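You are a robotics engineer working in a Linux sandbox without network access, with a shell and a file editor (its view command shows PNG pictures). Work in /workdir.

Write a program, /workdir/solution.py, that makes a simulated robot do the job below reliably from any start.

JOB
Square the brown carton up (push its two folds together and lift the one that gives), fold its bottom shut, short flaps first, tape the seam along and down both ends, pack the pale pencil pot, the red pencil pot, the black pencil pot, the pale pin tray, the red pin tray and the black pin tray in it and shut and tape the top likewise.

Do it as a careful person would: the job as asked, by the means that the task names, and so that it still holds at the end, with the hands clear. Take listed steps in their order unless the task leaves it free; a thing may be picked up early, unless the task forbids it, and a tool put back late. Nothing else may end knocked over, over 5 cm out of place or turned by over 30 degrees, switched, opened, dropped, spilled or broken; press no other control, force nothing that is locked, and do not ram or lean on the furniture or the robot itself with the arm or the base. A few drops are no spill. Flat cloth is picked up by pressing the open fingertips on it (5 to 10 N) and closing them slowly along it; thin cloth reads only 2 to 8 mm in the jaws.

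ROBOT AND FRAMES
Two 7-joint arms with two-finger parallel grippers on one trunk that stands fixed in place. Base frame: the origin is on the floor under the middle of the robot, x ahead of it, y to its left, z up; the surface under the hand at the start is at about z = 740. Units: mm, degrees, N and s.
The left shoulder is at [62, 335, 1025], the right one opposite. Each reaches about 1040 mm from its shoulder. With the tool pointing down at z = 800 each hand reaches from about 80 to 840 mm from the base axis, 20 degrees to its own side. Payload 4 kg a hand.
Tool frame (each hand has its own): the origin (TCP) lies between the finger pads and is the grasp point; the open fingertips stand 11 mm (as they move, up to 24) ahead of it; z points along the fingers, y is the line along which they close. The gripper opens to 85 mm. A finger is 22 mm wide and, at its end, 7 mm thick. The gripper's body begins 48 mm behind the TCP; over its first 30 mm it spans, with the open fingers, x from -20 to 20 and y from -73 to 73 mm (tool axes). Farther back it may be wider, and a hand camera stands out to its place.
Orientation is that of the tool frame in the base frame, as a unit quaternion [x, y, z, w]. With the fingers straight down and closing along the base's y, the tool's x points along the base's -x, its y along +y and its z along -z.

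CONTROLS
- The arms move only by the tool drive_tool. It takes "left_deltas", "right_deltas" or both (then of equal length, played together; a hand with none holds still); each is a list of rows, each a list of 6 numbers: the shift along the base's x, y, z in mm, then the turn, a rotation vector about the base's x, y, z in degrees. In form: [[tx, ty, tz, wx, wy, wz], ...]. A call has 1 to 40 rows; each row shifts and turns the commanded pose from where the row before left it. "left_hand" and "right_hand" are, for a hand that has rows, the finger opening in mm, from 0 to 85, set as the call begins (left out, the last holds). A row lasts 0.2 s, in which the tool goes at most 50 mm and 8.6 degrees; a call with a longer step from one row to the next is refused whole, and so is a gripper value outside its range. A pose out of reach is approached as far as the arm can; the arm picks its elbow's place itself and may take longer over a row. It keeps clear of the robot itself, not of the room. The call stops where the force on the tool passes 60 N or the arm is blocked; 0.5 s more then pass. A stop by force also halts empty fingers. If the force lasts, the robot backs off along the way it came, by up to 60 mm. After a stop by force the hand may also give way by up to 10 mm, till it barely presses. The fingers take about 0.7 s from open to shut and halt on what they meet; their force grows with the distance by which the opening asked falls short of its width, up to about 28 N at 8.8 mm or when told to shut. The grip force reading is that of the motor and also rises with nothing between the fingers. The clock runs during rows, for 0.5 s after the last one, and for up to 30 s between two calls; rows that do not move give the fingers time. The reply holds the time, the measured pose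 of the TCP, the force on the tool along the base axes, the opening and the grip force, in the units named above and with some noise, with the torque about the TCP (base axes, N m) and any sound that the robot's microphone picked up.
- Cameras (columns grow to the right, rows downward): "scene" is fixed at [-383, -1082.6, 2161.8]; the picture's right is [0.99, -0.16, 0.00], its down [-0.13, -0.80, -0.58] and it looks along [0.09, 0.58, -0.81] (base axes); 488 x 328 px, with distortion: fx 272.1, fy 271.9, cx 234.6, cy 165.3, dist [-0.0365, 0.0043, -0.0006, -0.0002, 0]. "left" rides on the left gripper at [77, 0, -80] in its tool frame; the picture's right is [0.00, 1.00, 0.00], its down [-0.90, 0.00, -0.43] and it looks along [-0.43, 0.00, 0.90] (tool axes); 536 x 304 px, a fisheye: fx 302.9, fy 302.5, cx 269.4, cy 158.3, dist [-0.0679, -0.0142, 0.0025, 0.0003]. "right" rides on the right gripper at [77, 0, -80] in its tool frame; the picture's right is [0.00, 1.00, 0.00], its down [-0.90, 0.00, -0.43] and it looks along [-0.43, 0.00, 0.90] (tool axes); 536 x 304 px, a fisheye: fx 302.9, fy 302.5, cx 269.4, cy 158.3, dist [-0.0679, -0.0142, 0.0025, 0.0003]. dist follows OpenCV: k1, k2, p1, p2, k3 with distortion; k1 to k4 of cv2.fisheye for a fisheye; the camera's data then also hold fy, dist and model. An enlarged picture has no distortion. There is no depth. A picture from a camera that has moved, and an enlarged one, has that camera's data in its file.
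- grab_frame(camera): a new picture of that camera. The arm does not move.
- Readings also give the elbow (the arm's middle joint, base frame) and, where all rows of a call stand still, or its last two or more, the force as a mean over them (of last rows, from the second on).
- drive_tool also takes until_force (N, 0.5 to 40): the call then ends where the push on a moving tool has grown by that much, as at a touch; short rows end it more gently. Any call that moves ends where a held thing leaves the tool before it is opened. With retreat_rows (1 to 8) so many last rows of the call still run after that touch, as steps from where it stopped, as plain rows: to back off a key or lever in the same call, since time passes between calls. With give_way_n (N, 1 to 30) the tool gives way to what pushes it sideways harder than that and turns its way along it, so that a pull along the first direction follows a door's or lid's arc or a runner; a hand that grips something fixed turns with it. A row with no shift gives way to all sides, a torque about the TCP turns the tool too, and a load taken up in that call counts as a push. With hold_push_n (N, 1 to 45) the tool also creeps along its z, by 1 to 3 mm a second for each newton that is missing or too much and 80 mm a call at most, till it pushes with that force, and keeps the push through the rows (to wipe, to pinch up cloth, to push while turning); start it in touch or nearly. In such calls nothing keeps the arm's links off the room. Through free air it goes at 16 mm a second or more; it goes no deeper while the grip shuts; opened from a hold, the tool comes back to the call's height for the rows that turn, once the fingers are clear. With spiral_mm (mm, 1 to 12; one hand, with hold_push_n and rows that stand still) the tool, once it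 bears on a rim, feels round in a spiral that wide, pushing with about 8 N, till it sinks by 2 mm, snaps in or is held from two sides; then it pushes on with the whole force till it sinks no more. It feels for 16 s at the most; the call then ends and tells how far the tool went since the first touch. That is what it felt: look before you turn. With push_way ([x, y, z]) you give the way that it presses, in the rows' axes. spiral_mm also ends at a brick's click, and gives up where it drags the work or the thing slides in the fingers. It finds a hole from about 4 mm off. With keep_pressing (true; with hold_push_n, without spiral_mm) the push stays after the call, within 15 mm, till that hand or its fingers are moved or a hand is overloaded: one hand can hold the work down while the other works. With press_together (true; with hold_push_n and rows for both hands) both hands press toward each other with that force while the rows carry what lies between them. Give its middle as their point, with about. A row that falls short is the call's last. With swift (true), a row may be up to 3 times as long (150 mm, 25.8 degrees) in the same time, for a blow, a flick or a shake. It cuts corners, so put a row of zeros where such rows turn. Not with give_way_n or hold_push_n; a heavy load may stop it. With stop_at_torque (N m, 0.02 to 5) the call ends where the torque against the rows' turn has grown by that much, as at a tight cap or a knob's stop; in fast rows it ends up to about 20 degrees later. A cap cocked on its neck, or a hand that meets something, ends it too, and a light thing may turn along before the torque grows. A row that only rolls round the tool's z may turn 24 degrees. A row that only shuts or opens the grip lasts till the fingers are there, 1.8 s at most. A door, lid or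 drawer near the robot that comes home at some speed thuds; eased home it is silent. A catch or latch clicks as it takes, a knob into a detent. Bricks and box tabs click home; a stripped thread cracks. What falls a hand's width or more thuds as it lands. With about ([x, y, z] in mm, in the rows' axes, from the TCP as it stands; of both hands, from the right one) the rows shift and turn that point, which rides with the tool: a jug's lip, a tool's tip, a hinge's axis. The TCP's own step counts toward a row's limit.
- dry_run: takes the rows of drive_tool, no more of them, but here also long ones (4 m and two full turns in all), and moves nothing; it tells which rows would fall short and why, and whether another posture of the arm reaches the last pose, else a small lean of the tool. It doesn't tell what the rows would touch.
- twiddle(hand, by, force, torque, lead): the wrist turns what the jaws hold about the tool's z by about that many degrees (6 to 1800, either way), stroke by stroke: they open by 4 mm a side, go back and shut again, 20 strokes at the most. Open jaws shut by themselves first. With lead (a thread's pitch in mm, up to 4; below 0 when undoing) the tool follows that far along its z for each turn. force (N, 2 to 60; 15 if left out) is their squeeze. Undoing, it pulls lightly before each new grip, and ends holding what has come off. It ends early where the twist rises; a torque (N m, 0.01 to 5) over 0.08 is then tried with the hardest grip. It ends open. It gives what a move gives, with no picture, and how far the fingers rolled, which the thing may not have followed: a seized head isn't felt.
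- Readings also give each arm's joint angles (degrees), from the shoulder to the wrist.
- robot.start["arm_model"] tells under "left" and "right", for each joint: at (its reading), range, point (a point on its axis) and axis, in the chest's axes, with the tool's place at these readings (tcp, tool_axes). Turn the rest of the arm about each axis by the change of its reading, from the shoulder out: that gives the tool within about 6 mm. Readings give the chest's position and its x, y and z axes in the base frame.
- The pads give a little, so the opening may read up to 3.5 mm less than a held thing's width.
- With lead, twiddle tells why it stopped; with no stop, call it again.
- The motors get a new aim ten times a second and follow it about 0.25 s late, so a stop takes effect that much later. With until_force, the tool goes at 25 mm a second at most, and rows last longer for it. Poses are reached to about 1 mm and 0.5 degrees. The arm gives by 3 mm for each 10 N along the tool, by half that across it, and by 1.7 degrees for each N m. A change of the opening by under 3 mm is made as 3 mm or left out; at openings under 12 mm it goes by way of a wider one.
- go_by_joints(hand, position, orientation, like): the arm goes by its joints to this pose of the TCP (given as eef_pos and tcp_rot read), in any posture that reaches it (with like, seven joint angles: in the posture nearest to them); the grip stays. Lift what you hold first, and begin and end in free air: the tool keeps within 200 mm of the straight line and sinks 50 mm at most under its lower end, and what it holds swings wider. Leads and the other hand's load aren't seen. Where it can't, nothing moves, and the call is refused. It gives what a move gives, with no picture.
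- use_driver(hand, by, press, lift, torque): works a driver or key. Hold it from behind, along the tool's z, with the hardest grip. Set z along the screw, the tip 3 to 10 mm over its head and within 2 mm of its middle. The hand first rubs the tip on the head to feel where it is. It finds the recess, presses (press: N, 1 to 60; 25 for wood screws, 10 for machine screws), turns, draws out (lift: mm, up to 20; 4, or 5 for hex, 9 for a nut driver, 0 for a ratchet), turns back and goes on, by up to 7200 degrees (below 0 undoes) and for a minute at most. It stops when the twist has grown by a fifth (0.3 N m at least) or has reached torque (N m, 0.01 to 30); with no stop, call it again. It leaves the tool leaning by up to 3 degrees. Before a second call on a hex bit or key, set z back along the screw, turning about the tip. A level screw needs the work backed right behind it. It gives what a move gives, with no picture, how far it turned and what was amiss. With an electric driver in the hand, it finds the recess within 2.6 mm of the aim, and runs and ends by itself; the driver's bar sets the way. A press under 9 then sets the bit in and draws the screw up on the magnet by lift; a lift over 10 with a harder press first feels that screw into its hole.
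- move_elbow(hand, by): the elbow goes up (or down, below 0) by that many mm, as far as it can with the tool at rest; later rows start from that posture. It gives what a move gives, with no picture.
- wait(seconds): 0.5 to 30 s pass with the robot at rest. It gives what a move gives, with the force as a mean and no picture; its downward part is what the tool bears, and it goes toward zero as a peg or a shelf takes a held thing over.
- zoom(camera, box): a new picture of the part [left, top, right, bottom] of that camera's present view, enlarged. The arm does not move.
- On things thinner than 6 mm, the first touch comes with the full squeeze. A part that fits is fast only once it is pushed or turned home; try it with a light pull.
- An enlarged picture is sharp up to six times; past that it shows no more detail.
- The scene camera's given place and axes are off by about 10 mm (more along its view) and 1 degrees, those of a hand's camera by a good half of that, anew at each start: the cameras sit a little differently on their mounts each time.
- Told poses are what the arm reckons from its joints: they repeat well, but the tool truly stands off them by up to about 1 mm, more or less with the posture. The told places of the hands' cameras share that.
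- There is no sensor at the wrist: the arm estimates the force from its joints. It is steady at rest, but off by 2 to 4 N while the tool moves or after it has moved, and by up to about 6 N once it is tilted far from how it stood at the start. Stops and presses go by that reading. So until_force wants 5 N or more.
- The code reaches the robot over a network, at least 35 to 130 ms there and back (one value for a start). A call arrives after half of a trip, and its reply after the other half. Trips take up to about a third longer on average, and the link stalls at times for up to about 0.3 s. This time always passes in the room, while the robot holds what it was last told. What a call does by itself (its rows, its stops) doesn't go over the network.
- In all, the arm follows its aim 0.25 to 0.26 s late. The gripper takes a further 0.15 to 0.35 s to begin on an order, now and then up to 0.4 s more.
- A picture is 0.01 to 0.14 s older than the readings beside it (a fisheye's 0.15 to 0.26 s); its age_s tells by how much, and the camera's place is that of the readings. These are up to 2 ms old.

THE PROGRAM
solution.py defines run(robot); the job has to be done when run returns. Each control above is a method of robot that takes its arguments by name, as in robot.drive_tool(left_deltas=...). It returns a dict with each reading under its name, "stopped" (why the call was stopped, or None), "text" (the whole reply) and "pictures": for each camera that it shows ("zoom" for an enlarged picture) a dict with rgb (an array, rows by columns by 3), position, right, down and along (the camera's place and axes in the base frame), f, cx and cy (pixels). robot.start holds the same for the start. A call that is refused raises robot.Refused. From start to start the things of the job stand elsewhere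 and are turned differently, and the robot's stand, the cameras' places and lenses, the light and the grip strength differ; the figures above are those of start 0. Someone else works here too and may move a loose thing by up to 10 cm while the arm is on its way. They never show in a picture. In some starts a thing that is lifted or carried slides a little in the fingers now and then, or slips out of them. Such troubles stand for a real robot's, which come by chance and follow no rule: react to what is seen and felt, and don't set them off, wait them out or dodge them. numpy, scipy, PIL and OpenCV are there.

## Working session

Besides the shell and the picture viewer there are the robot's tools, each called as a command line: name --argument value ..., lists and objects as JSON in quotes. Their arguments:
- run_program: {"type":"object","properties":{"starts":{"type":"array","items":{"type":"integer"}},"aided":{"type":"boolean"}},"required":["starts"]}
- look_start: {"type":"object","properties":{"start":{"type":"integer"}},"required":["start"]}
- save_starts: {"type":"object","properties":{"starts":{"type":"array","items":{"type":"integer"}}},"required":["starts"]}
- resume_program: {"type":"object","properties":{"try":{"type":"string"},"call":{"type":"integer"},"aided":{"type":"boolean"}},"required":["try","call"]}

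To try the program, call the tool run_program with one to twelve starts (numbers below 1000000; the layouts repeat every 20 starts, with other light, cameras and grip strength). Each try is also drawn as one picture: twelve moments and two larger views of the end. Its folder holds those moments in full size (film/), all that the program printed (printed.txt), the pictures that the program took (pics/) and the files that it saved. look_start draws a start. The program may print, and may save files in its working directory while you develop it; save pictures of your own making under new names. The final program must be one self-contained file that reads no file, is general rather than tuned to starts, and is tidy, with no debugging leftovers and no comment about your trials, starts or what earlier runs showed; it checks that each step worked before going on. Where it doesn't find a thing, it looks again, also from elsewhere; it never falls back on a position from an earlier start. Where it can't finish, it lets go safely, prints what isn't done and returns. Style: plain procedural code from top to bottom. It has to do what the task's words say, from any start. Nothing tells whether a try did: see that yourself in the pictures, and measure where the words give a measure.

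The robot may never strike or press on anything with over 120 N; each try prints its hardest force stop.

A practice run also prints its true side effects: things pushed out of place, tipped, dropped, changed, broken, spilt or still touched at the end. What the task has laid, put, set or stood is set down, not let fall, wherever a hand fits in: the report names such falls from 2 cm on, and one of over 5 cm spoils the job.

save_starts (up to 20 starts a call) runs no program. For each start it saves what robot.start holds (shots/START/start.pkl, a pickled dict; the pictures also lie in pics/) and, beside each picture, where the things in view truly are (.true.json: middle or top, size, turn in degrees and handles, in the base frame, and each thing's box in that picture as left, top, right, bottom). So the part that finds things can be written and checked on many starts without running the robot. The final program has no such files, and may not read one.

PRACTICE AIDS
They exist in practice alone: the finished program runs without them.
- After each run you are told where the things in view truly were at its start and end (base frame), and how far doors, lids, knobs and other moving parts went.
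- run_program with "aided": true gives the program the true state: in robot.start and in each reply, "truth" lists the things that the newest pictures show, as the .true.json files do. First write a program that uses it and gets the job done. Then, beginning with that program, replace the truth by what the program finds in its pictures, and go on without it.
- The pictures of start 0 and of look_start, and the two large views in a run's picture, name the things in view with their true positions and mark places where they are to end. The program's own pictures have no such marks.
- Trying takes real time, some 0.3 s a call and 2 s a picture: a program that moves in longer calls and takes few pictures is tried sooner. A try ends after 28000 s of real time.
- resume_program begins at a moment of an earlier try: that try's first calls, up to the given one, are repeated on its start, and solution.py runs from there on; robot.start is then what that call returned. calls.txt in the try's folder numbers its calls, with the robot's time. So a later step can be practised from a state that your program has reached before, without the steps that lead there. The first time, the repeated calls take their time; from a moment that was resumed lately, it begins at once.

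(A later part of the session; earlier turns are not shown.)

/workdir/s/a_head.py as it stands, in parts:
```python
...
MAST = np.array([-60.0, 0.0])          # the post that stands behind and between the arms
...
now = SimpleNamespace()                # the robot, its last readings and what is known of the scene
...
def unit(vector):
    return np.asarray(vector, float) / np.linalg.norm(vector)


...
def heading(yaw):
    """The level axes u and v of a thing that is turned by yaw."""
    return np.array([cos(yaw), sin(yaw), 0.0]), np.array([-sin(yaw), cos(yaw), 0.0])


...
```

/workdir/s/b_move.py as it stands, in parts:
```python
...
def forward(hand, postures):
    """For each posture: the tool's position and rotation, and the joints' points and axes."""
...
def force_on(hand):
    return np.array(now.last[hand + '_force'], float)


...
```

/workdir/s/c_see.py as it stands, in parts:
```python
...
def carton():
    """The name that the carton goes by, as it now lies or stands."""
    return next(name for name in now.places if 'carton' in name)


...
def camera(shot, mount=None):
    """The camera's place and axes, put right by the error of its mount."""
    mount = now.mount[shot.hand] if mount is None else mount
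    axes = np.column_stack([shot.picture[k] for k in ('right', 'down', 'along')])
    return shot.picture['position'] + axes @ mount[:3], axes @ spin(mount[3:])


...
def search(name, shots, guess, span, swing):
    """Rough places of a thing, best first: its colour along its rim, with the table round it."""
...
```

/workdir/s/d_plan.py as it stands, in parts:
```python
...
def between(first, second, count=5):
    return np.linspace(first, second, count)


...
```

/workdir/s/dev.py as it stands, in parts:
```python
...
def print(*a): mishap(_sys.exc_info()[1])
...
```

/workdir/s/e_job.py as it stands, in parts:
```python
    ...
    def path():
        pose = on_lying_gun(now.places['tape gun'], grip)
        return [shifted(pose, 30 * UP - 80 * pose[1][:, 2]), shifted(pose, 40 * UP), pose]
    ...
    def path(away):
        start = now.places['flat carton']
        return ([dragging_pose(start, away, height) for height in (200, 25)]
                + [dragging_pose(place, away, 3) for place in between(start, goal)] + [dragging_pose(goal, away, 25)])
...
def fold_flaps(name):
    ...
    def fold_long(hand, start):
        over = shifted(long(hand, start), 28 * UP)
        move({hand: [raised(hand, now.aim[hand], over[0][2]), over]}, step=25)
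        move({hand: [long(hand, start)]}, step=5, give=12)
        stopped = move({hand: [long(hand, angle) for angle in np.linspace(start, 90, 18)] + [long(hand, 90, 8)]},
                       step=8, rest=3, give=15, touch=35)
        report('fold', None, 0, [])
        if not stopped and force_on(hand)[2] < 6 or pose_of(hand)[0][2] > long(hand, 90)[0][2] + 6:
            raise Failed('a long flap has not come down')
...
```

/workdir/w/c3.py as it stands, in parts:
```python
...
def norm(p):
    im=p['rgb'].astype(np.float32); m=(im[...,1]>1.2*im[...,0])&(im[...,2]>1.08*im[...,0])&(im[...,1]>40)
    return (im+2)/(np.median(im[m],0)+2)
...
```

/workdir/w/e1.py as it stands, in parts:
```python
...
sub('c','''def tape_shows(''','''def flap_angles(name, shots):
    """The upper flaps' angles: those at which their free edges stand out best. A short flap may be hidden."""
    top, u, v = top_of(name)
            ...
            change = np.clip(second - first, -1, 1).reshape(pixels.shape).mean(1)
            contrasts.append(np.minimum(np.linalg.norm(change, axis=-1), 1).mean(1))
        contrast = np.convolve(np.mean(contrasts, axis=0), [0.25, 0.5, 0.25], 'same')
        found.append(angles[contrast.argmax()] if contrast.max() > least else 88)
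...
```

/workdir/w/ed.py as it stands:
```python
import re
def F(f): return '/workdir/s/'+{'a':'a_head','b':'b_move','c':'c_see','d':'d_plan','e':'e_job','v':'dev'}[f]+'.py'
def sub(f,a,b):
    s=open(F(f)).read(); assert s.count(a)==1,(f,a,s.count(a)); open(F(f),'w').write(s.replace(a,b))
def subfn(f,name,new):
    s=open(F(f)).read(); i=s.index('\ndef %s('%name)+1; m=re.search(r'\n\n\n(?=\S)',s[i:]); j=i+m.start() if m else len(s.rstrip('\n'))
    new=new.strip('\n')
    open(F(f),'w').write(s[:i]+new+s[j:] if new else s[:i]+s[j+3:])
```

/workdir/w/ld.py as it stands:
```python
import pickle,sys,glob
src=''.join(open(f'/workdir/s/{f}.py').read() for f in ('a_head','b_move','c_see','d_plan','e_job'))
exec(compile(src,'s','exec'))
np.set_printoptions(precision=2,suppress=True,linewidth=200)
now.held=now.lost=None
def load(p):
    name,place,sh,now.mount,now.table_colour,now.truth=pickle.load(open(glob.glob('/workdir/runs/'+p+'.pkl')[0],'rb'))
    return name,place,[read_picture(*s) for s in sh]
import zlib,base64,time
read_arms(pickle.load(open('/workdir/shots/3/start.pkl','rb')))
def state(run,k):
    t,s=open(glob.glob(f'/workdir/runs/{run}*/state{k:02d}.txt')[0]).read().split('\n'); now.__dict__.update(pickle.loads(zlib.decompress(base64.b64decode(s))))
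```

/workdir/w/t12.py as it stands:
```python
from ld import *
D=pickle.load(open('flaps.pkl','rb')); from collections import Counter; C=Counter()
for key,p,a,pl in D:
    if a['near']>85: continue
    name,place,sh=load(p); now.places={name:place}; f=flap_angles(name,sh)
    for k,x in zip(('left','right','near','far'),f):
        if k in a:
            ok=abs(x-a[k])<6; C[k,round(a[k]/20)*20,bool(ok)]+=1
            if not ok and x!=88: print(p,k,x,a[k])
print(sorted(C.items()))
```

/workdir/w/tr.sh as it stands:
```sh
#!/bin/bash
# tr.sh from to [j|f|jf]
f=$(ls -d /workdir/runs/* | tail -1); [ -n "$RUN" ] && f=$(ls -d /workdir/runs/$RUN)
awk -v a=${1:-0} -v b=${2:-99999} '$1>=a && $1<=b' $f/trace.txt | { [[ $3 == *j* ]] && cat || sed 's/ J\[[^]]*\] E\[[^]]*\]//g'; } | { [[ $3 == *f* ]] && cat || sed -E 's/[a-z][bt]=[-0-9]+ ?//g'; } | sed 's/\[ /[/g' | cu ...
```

```bash
cd /workdir/w; cat > e4.py <<'E'
from ed import *
sub('c','''            contrasts.append(np.minimum(np.linalg.norm(change, axis=-1), 1).mean(1))
''','''            facing = np.abs(np.cross(ways, unit(half)) @ unit(camera(shot)[0] - top - hinge))
            contrasts.append(np.minimum(np.linalg.norm(change, axis=-1), 1).mean(1) * np.clip(12 * facing, 0.65, 1))
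''')
sub('c','''    """The upper flaps' angles: those at which their free edges stand out best. A short flap may be hidden."""''',
'''    """The upper flaps' angles: those at which their free edges stand out best. Edges in line with the hinge
    count for less, and a short flap that does not stand out is taken to be folded in."""''')
sub('e',"if not stopped and force_on(hand)[2] < 6 or","if not stopped and force_on(hand)[2] < 3 or")
E
python3 e4.py; python3 t12.py; cd ..; grep -v " roll " runs/081_start49/log.txt | sed -n '/^15/,/!! 1291/p' | cut -c1-150;  RUN=081_start49 w/tr.sh 1150 1235 j | cut -c1-210; python3 - <<'E'
import sys; sys.path.insert(0,'w')
from ld import *
state('081_start49',16); print(now.gun_home,now.gun_parking,{k:v[:3] for k,v in now.places.items()})
E
```

```text
[(('far', -20, True), 141), (('far', 0, True), 182), (('far', 40, True), 100), (('far', 60, True), 5), (('left', 0, False), 76), (('left', 0, True), 221), (('left', 60, False), 2), (('left', 60, True), 12), (('left', 80, True), 117), (('near', -20, True), 124), (('near', 0, True), 187), (('near', 40, True), 12), (('near', 60, True), 105), (('right', 0, False), 104), (('right', 0, True), 193), (('right', 60, False), 2), (('right', 60, True), 12), (('right', 80, True), 117)]
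15 tape its top t 1028.3
  1042 tape gun [ 479.9 -565.7   14.5] 0.92 err [-0.1  0.3  0.5]
  1044 tape gun [ 480.7 -565.5   15. ] 0.94 err [0.7 0.5 1. ]
  1050 height [  75  -70  126  125 -131   -1 -136] 921.32 
  1059 grip [ 0.6 -0.   1.1  0.2  0.6 -0.2] 1.00 true centre [-0.1  0.6  1.7] handle [-0.5  0.1  0.9]
  1064 upright carton [ 459 -221  -70   -1   88   88   51   45   90   90   90   90] 1.00  lb=90 fb=90 lt=87 ft=46 bt=52 rt=88 lw=89
  1103 grip [ 0.1 -0.2 -0.1 -0.2  0.7 -0.7] 1.00 true centre [-0.1 -0.8  1.2] handle [0.2 0.4 0.1]
  1126 height [  93   24   15   98 -130  -72  -67] 1150.00 
  1136 height [  91  -58   72  105 -133  -55   -6] 964.82 
  1145 grip [-1.9 -0.1 -0.5 -0.3  1.2 -0.2] 1.00 true centre [-1.5 -0.9  1.2] handle [-1.7  0.2 -0.2]
  1154 tape gun [ 484.  -566.9   14.6] 0.95 err [-0.   1.1  0.6]
  1175 upright carton [ 461 -221  -69   -1   90   90   85   85   90   90   90   90] 0.94 err [0.8 0.6 0. ] lb=90 rt=90 lt=90 bt=90 ft=90 lw=89
  1175 upright carton [ 461 -221  -69   -1   90   90   85   85   90   90   90   90] 0.94 err [0.8 0.6 0. ] lb=90 rt=90 lt=90 bt=90 ft=90 lw=89
  1175 tape [1. 1. 1.] 0.00 
16 put the tape gun back t 1174.8
  1191 tape gun [ 483.7 -566.6   14.5] 0.94 err [-0.3  1.4  0.5]
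  1193 tape gun [ 483.8 -567.2   14.9] 0.93 err [-0.2  0.8  0.9]
  1198 height [  75  -71  126  124 -131   -1 -136] 940.00 
!! 1204 bring_gun:1360>put_gun_down:1447>carry_gun:1443>move:305 the right hand did not get where it should right hand out of reach, approached as far
  1215 height [  48  -35   61  127 -171  -27 -152] 975.00 
  1222 grip [-1.9 -0.3  1.4 -0.  -0.2 -1.2] 1.00 true centre [-1.8 -1.6  0.1] handle [-2.   0.1 -1. ]
  1230 tape gun [ 482.8 -563.4   14.6] 0.93 err [-0.2  0.6  0.6]
  1262 upright carton [ 460 -221  -69   -1   90   90   83   83   90   90   90   90] 0.98 err [0.5 0.7 0. ] lb=90 lt=90 rt=90 bt=90 ft=90 lw=89
  1262 upright carton [ 460 -221  -69   -1   90   90   83   83   90   90   90   90] 0.98 err [0.5 0.7 0. ] lb=90 lt=90 rt=90 bt=90 ft=90 lw=89
  1278 tape gun [ 482.6 -562.8   14.5] 0.94 err [-0.4  1.2  0.5]
  1280 tape gun [ 483.4 -563.1   14.9] 0.96 err [0.4 0.9 0.9]
  1286 height [  75  -71  126  125 -131    0 -136] 940.00 
!! 1291 bring_gun:1360>put_gun_down:1447>carry_gun:1443>move:305 the right hand did not get where it should right hand out of reach, approached as far
1150.0 put_gun_down:4 L[498 25 1062] F[3 -1 -2] g0 J[-27 48 -74 83 3 59 -43] E[332 478 1310] R[440 -597 771] F[0 1 0] g22 J[78 -67 128 125 -111 1 -159] E[-6 -711 1192] |lw=89 [536 -192 790] y-69 t90 [483 -568 7
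1152.3 release_gun:2 R[439 -596 771] F[0 0 2] g45 J[78 -67 129 125 -109 2 -161] E[-4 -710 1194] |lw=89 [536 -192 790] y-69 t90
1153.7 release_gun:3 R[439 -596 841] F[0 2 0] g45 J[71 -64 112 125 -122 -11 -154] E[-48 -691 1213] |lw=89 [536 -192 790] y-69 t90
1155.8 shoot_from:2 L[498 25 1090] F[1 -1 -4] g0 J[-26 46 -74 80 2 63 -44] E[324 473 1320] R[439 -595 1090] F[0 0 0] g45 J[61 -54 73 108 -148 -48 -154] E[-94 -627 1280] |lw=89 [536 -192 790] y-69 t90
1161.2 go_by_joints:3 L[319 -25 1090] F[2 2 -3] g0 J[31 -5 -38 121 47 33 -134] E[27 358 1443] |lw=89 [536 -192 790] y-69 t90
1172.7 go_by_joints:3 R[479 -459 1090] F[-1 0 1] g45 J[-46 28 -2 80 -40 96 58] E[192 -473 1398] |lw=89 [536 -192 790] y-69 t90
1173.8 shoot_from:2 L[319 -25 1070] F[4 1 -1] g85 J[30 -4 -40 124 55 30 -142] E[37 351 1444] R[479 -459 1070] F[-2 1 0] g85 J[-46 29 -2 82 -40 94 61] E[198 -480 1393] |lw=89 [536 -192 790] y-69 t90
1174.8 shoot_from:5 L[319 -25 1070] F[4 1 -1] g85 J[30 -4 -40 124 55 30 -142] E[37 351 1444] R[479 -459 1070] F[-2 1 0] g85 J[-46 29 -2 82 -40 94 61] E[197 -479 1393] |lw=89 [536 -192 790] y-69 t90
1176.5 come_near:4 R[479 -459 1090] F[-3 1 0] g85 J[-46 28 -2 80 -40 96 59] E[193 -475 1397] |lw=89 [536 -192 790] y-69 t90
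1188.4 go_by_joints:3 R[381 -611 1090] F[-2 1 2] g85 J[48 -52 75 109 -163 -49 -136] E[-150 -583 1288] |lw=89 [536 -192 790] y-69 t90
1190.6 come_near:4 R[380 -612 853] F[-1 0 1] g45 J[58 -69 107 126 -136 -19 -134] E[-136 -668 1182] |lw=89 [536 -192 790] y-69 t90
1192.6 grip_gun:7 R[439 -596 811] F[-4 0 2] g45 J[72 -67 120 125 -134 -5 -138] E[-42 -702 1192] |lw=89 [536 -192 790] y-69 t90
1195.7 grip_gun:10 R[439 -597 772] F[-1 1 7] g45 J[75 -70 126 124 -131 0 -136] E[-26 -715 1171] |lw=89 [536 -192 790] y-69 t90
1198.3 take:3 R[439 -597 772] F[-2 0 5] g22 J[75 -71 126 124 -131 -1 -136] E[-28 -716 1168] |lw=89 [536 -192 790] y-69 t90
1204.1 carry_gun:3 R[439 -439 941] F[-2 1 -2] g22 J[73 -38 100 145 -164 6 -141] E[-1 -578 1359] |[536 -192 790] y-69 t90 [484 -410 938] y14 t0
1205.7 withdraw:9 L[319 -24 1110] F[2 -1 -4] g85 J[32 -8 -36 119 40 34 -126] E[14 366 1442] |[536 -192 790] y-69 t90 [484 -410 938] y14 t0
1206.6 withdraw:10 L[319 -24 1110] F[2 -1 -4] g85 J[32 -8 -36 119 40 34 -126] E[14 366 1442] |[536 -192 790] y-69 t90 [484 -410 938] y14 t0
1208.2 withdraw:9 R[439 -439 981] F[1 1 -4] g22 J[64 -36 87 141 -167 -4 -144] E[-36 -552 1369] |[536 -192 790] y-69 t90 [483 -410 978] y14 t0
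1209.9 withdraw:10 R[439 -439 1090] F[0 1 -3] g22 J[48 -35 61 127 -171 -27 -152] E[-93 -511 1373] |lw=89 [536 -192 790] y-69 t90 [484 -410 1087] y14 t0
1210.7 stand_by:4 L[319 -24 1110] F[1 -1 -5] g85 J[32 -8 -36 119 40 34 -126] E[14 366 1441] |lw=89 [536 -192 790] y-69 t90 [484 -410 1087] y14 t0
1215.4 stand_by:4 L[340 700 1100] F[1 -1 -1] g85 J[85 -47 84 72 49 106 14] E[46 635 1315] |[536 -192 790] y-69 t90 [484 -410 1087] y14 t0
1221.7 carry_gun:3 R[439 -593 851] F[-3 1 -1] g22 J[70 -63 114 126 -146 -8 -130] E[-52 -685 1222] |[536 -192 790] y-69 t90 [483 -563 848] y14 t1
1226.3 put_gun_down:4 L[340 700 1100] F[0 -1 -1] g85 J[85 -47 83 72 49 106 13] E[46 634 1315] R[438 -593 772] F[0 1 -1] g22 J[75 -70 127 126 -141 2 -126] E[-26 -716 1170] |[536 -192 790] y-69 t90 [483 -564 769]
1228.8 release_gun:2 R[438 -593 772] F[0 0 5] g45 J[75 -70 127 126 -141 1 -126] E[-25 -715 1172] |[536 -192 790] y-69 t90
1230.2 release_gun:3 R[438 -593 842] F[0 -1 0] g45 J[71 -64 116 126 -145 -6 -130] E[-49 -688 1218] |[536 -192 790] y-69 t90
1232.3 stand_by:4 R[438 -592 1090] F[0 0 1] g45 J[57 -50 76 110 -157 -43 -145] E[-104 -606 1297] |[536 -192 790] y-69 t90
[ 482.88 -403.77   13.92] [ 482.88 -563.77   15.  ] {'tape gun': array([ 483.97, -566.94,   14.58]), 'leaflet': array([ 794.23, -192.58,  -99.05]), 'upright carton': array([ 460.78, -220.92,  -69.22])}
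```

```bash
cd /workdir; RUN=081_start53 w/tr.sh 1060 1135 j | cut -c1-230 | sed 's/|.*t90 *STOP/STOP/; s/|lw.*//'; python3 - <<'E'
import sys; sys.path.insert(0,'w')
from ld import *
state('081_start53',15); print(now.gun_home,now.gun_parking,{k:v[:3] for k,v in now.places.items()})
state('081_start53',6); print({k:v[:3].round() for k,v in now.places.items()}); print(now.table_edges)
E
```

```text
1063.0 lay_tape:38 L[449 -118 853] F[-1 3 23] g83 J[36 36 -12 111 69 -4 -53] E[266 189 1364] 
1064.9 lay_tape:40 R[615 -412 934] F[1 -3 -3] g22 J[109 -81 85 88 -136 -61 7] E[207 -718 1098] 
1066.4 lay_tape:41 R[609 -401 935] F[1 -4 -3] g22 J[109 -80 85 90 -136 -59 6] E[205 -718 1101] 
1068.8 lay_tape:42 R[602 -392 943] F[7 -11 -5] g22 J[108 -78 84 94 -134 -56 4] E[197 -718 1115] 
1071.5 lay_tape:43 R[602 -391 981] F[6 -8 -6] g22 J[108 -75 82 92 -138 -59 3] E[197 -710 1142] 
1075.2 lay_tape:44 R[590 -368 1010] F[1 -2 -4] g22 J[108 -71 80 95 -139 -58 0] E[193 -703 1169] 
1077.4 lay_tape:45 R[594 -375 999] F[0 -3 4] g22 J[108 -73 81 94 -139 -59 1] E[195 -708 1153] 
1082.5 lay_tape:46 R[541 -285 999] F[0 -2 5] g22 J[108 -67 81 111 -136 -44 -13] E[186 -693 1197] 
1084.3 lay_tape:48 L[448 -115 895] F[2 2 0] g85 J[17 37 -40 108 63 15 -42] E[303 264 1362] 
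1087.6 lay_tape:49 L[505 -73 871] F[0 1 1] g0 J[-12 62 -62 97 20 23 -58] E[420 418 1224] 
1089.6 lay_tape:50 L[506 -73 860] F[-4 7 26] g0 J[-12 64 -61 98 21 21 -57] E[424 419 1217] 
1095.1 lay_tape:51 R[415 -67 997] F[1 -3 4] g22 J[106 27 42 126 -111 -46 -75] E[13 -139 1397] 
1096.2 lay_tape:52 R[415 -68 998] F[1 -2 3] g22 J[102 26 37 126 -110 -49 -76] E[28 -146 1402] 
1102.1 lay_tape:54 L[506 -73 861] F[1 2 4] g0 J[-12 64 -61 98 21 21 -57] E[424 419 1217] R[363 26 990] F[2 -4 4] g22 J[106 35 29 110 -123 -60 -69] E[0 -93 1367] 
1104.2 withdraw:9 L[508 -74 900] F[0 2 -1] g0 J[-13 60 -64 96 18 25 -58] E[409 421 1241] R[364 26 990] F[2 -4 0] g22 J[106 35 29 110 -123 -60 -69] E[0 -93 1367] 
1105.8 withdraw:9 L[508 -74 940] F[0 0 0] g0 J[-14 56 -66 94 16 29 -59] E[394 423 1264] 
1107.7 withdraw:10 L[506 -74 1090] F[1 2 0] g0 J[-15 45 -73 81 9 48 -63] E[341 417 1326] 
1109.2 withdraw:9 R[364 26 1031] F[3 -2 -4] g22 J[106 30 29 108 -124 -65 -64] E[8 -121 1386] 
1111.3 withdraw:10 R[363 27 1091] F[2 -3 -5] g22 J[106 24 29 103 -124 -72 -55] E[17 -158 1406] 
1112.1 stand_by:4 L[507 -73 1090] F[1 2 0] g0 J[-15 45 -73 81 9 48 -63] E[341 418 1326] 
1118.7 go_by_joints:3 L[340 700 1100] F[1 0 1] g0 J[-59 21 -10 70 3 88 50] E[133 463 1417] 
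1119.8 stand_by:4 L[340 700 1100] F[1 0 1] g0 J[-59 21 -10 70 3 88 50] E[133 463 1417] 
1126.6 carry_gun:3 R[390 -167 1043] F[2 -2 -3] g22 J[5 23 -86 145 -93 -89 -48] E[219 -327 1415] 
1127.4 carry_gun:3 R[390 -165 1039] F[0 -2 -2] g22 J[7 25 -85 145 -93 -92 -49] E[235 -319 1408] 
1128.1 put_back:4 R[390 -169 1041] F[0 -3 -3] g22 J[4 24 -86 145 -93 -89 -47] E[222 -329 1413] 
1129.1 put_back:7 R[392 -171 1039] F[1 -3 -3] g22 J[5 24 -85 145 -93 -90 -48] E[223 -327 1413] 
1130.0 put_back:7 R[394 -173 1038] F[1 -3 -4] g22 J[2 24 -86 145 -93 -88 -47] E[222 -334 1413] 
1131.0 put_back:7 R[394 -175 1036] F[2 -2 -3] g22 J[2 24 -86 145 -93 -88 -46] E[223 -335 1413] 
1132.5 withdraw:9 L[340 700 1140] F[0 1 0] g0 J[-59 22 -9 63 3 96 50] E[135 464 1417] 
1133.5 withdraw:10 L[340 700 1140] F[0 1 0] g0 J[-59 22 -9 63 3 96 50] E[135 464 1417] 
1135.0 withdraw:9 R[394 -176 1077] F[1 -3 -5] g22 J[-17 22 -105 140 -96 -88 -34] E[198 -386 1419] 
[ 449.49 -388.78   -7.67] [ 489.49 -548.78   15.  ] {'tape gun': array([ 493.4 , -551.59,   15.06]), 'leaflet': array([ 801.91, -104.08,  -92.41]), 'upright carton': array([ 481.42, -174.57,  -59.99])}
{'tape gun': array([ 493., -552.,   15.]), 'leaflet': array([ 802., -104.,  -92.]), 'pale pencil pot': array([413., 230., -26.]), 'red pencil pot': array([599., 333., -48.]), 'black pencil pot': array([515., 228.,  -1.]), 'pale pin tray': array([350., 114.,  73.]), 'red pin tray': array([477., 131.,  44.]), 'black pin tray': array([636., 198.,  -9.]), 'inverted carton': array([ 417., -339.,  -84.])}
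[[   -1.       0.     238.  ]
 [    1.      -0.    -934.  ]
 [    1.       0.01  -929.9 ]
 [    0.       1.    -464.  ]
 [    0.12     0.99  -567.33]
 [   -1.      -0.02   231.84]
 [   -0.71    -0.71  -335.17]
 [    0.95    -0.32 -1108.69]
 [   -0.      -1.    -728.  ]
 [   -0.45     0.89  -297.84]
 [   -1.       0.03   230.14]]
```

View /workdir/runs/081_start53/film.png

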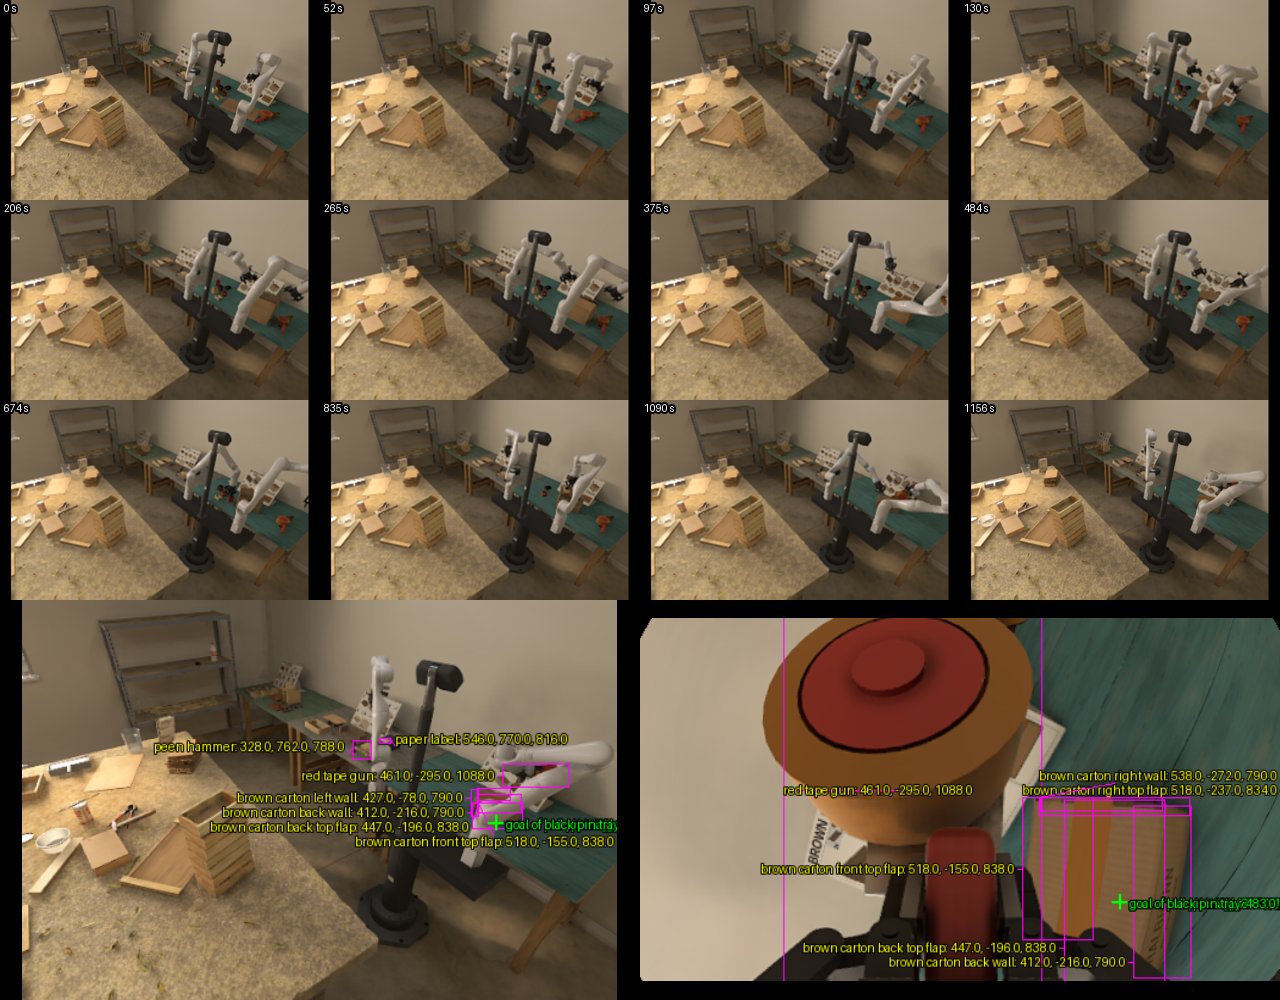

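```bash
cd /workdir/w; cat > t13.py <<'E'
from ld import *
import re
rows=[]
for d in sorted(glob.glob('/workdir/runs/0[78][481]_start*')):
    L=open(d+'/trace.txt').read().splitlines(); run=d.split('/')[-1]
    for k in (5,15):
        try:
            t0,s=open(f'{d}/state{k:02d}.txt').read().split('\n')
        except: continue
        now.__dict__.update(pickle.loads(zlib.decompress(base64.b64decode(s))))
        try: t1=float(open(f'{d}/state{k+1:02d}.txt').readline())
        except: t1=1e9
        p=now.places[carton()]; best=(999,)
        for l in L:
            t=float(l.split()[0])
            m=re.search(r'R\[[^]]*\] F\[[^]]*\] g\d+ J\[([^]]*)\] E\[([^]]*)\]',l)
            if float(t0)<t<t1 and 'lay_tape' in l and m:
                J=np.array(m.group(1).split(),float); pts=forward('right',J[None])[2][0]; seg=between(pts[3],pts[5],20)
                dist=np.linalg.norm(seg[:,:2]-MAST,axis=1); 
                if dist.min()<best[0]: best=(dist.min(),l.split()[1],pts[3].round(),pts[5].round(),J)
        u,v=heading(p[2]); w=p[:2]-(460*u+190*v)[:2]
        rows.append((best[0],run,k,p[:3].round(),w.round(),*best[1:]))
rows.sort(key=lambda r:r[0])
for r in rows[:26]: print('%.0f'%r[0],*r[1:])
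E
python3 t13.py | sed 's/\. /  /g; s/\.\]/]/g; s/  */ /g'
```

```text
63 071_start11 5 [ 418 -336 -83] [171 96] lay_tape:54 [ -61 71 1072] [ 179 -55 1232] [109 83 136 124 133 -61 55]
63 071_start12 5 [ 416 -339 -82] [164 90] lay_tape:54 [ -61 71 1065] [ 174 -58 1229] [109 84 137 125 131 -61 57]
63 071_start14 5 [ 415 -334 -83] [171 100] lay_tape:54 [ -61 71 1064] [ 178 -52 1228] [109 84 136 124 133 -62 55]
64 081_start52 15 [ 448 -338 -79] [177 79] lay_tape:51 [ -63 73 1027] [ 195 -59 1151] [ 109 89 124 131 -60 53 -124]
65 071_start3 5 [ 441 -347 -91] [255 115] lay_tape:61 [ -52 64 1121] [ 234 70 1250] [108 76 119 99 135 -73 12]
65 081_start58 15 [ 489 -338 -80] [223 82] lay_tape:52 [ -46 66 1121] [ 236 -69 1152] [ 107 76 111 129 -56 38 -129]
68 071_start9 5 [ 458 -276 -73] [142 108] lay_tape:56 [-67 68 970] [ 134 68 1212] [110 97 142 108 124 -81 48]
94 081_start53 15 [ 481 -175 -60] [ 87 129] lay_tape:54 [ -1 -94 1368] [ 89 91 1130] [ 106 35 29 110 -123 -60 -69]
107 071_start11 15 [ 443 -319 -80] [178 102] lay_tape:56 [ 14 -77 1358] [ 178 65 1131] [102 37 42 112 46 60 114]
108 078_start33 15 [ 474 -184 -62] [ 89 131] lay_tape:56 [ 23 -89 1368] [ 88 101 1126] [ 100 35 20 108 -122 -64 -73]
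114 071_start13 15 [ 489 -176 -60] [ 96 129] lay_tape:58 [ 33 -95 1373] [ 82 95 1127] [ 98 34 16 109 62 65 103]
116 071_start9 15 [ 434 -223 -71] [102 148] lay_tape:53 [ -39 -125 1379] [ 147 -1 1158] [118 32 60 124 48 46 117]
121 074_start9 15 [ 429 -224 -72] [103 152] lay_tape:58 [ 47 -70 1356] [ 91 105 1098] [ 94 38 12 108 -125 -69 -82]
123 081_start49 15 [ 459 -220 -70] [122 147] lay_tape:58 [ 43 -70 1355] [ 120 98 1100] [ 95 38 19 109 -123 -62 -80]
124 071_start14 15 [ 429 -315 -80] [163 105] lay_tape:56 [ 28 -88 1368] [ 154 71 1127] [ 99 35 32 112 49 66 109]
125 078_start37 15 [ 474 -243 -60] [79 60] lay_tape:56 [ 40 -126 1392] [ 76 37 1125] [ 97 29 13 120 -115 -66 -82]
128 078_start25 15 [ 428 -236 -70] [ 94 133] lay_tape:56 [ 53 -94 1373] [ 89 108 1134] [ 93 34 10 106 -125 -75 -78]
132 081_start45 15 [ 418 -239 -71] [ 90 135] lay_tape:56 [ 65 -94 1373] [ 80 112 1136] [ 90 34 4 105 -125 -78 -80]
145 071_start13 5 [ 418 -336 -84] [178 100] lay_tape:56 [ 20 -139 1398] [ 162 65 1205] [104 27 40 108 47 74 120]
145 074_start17 15 [ 485 -258 -60] [93 49] lay_tape:56 [ 59 -138 1399] [ 93 23 1131] [ 92 27 10 122 -114 -64 -82]
156 078_start26 15 [ 468 -283 -71] [141 93] lay_tape:56 [ 66 -106 1381] [ 134 68 1128] [ 90 32 15 113 -122 -68 -77]
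156 081_start50 15 [ 465 -279 -71] [133 92] lay_tape:56 [ 69 -106 1381] [ 126 69 1126] [ 89 32 12 113 -120 -69 -78]
156 074_start10 15 [ 458 -279 -71] [127 93] lay_tape:56 [ 73 -113 1385] [ 118 69 1132] [ 88 31 9 113 -120 -71 -80]
158 078_start36 15 [ 464 -277 -70] [127 89] lay_tape:56 [ 73 -119 1389] [ 117 58 1133] [ 88 30 9 115 -119 -69 -81]
165 078_start27 15 [ 456 -281 -72] [130 96] lay_tape:56 [ 81 -113 1385] [ 127 67 1132] [ 86 31 8 113 -120 -72 -81]
165 074_start6 15 [ 484 -281 -70] [149 87] lay_tape:58 [ 78 -94 1373] [ 145 40 1096] [ 87 34 14 119 -115 -60 -87]
```

```bash
cd /workdir; ls; wc -l s/*.py; ls runs | tail -20
```

```text
pics
runs
s
s_bak1
s_bak2
s_bak3
s_bak4
s_bak5
s_bak6
s_bak7
s_bak8
shots
solution.py
start0
w
  132 s/a_head.py
  248 s/b_move.py
  338 s/c_see.py
  457 s/d_plan.py
   82 s/dev.py
  732 s/e_job.py
 1989 total
078_start31
078_start33
078_start34
078_start36
078_start37
078_start38
079_start28
080_start28
081_start40
081_start41
081_start42
081_start44
081_start45
081_start49
081_start50
081_start52
081_start53
081_start55
081_start58
081_start59
```

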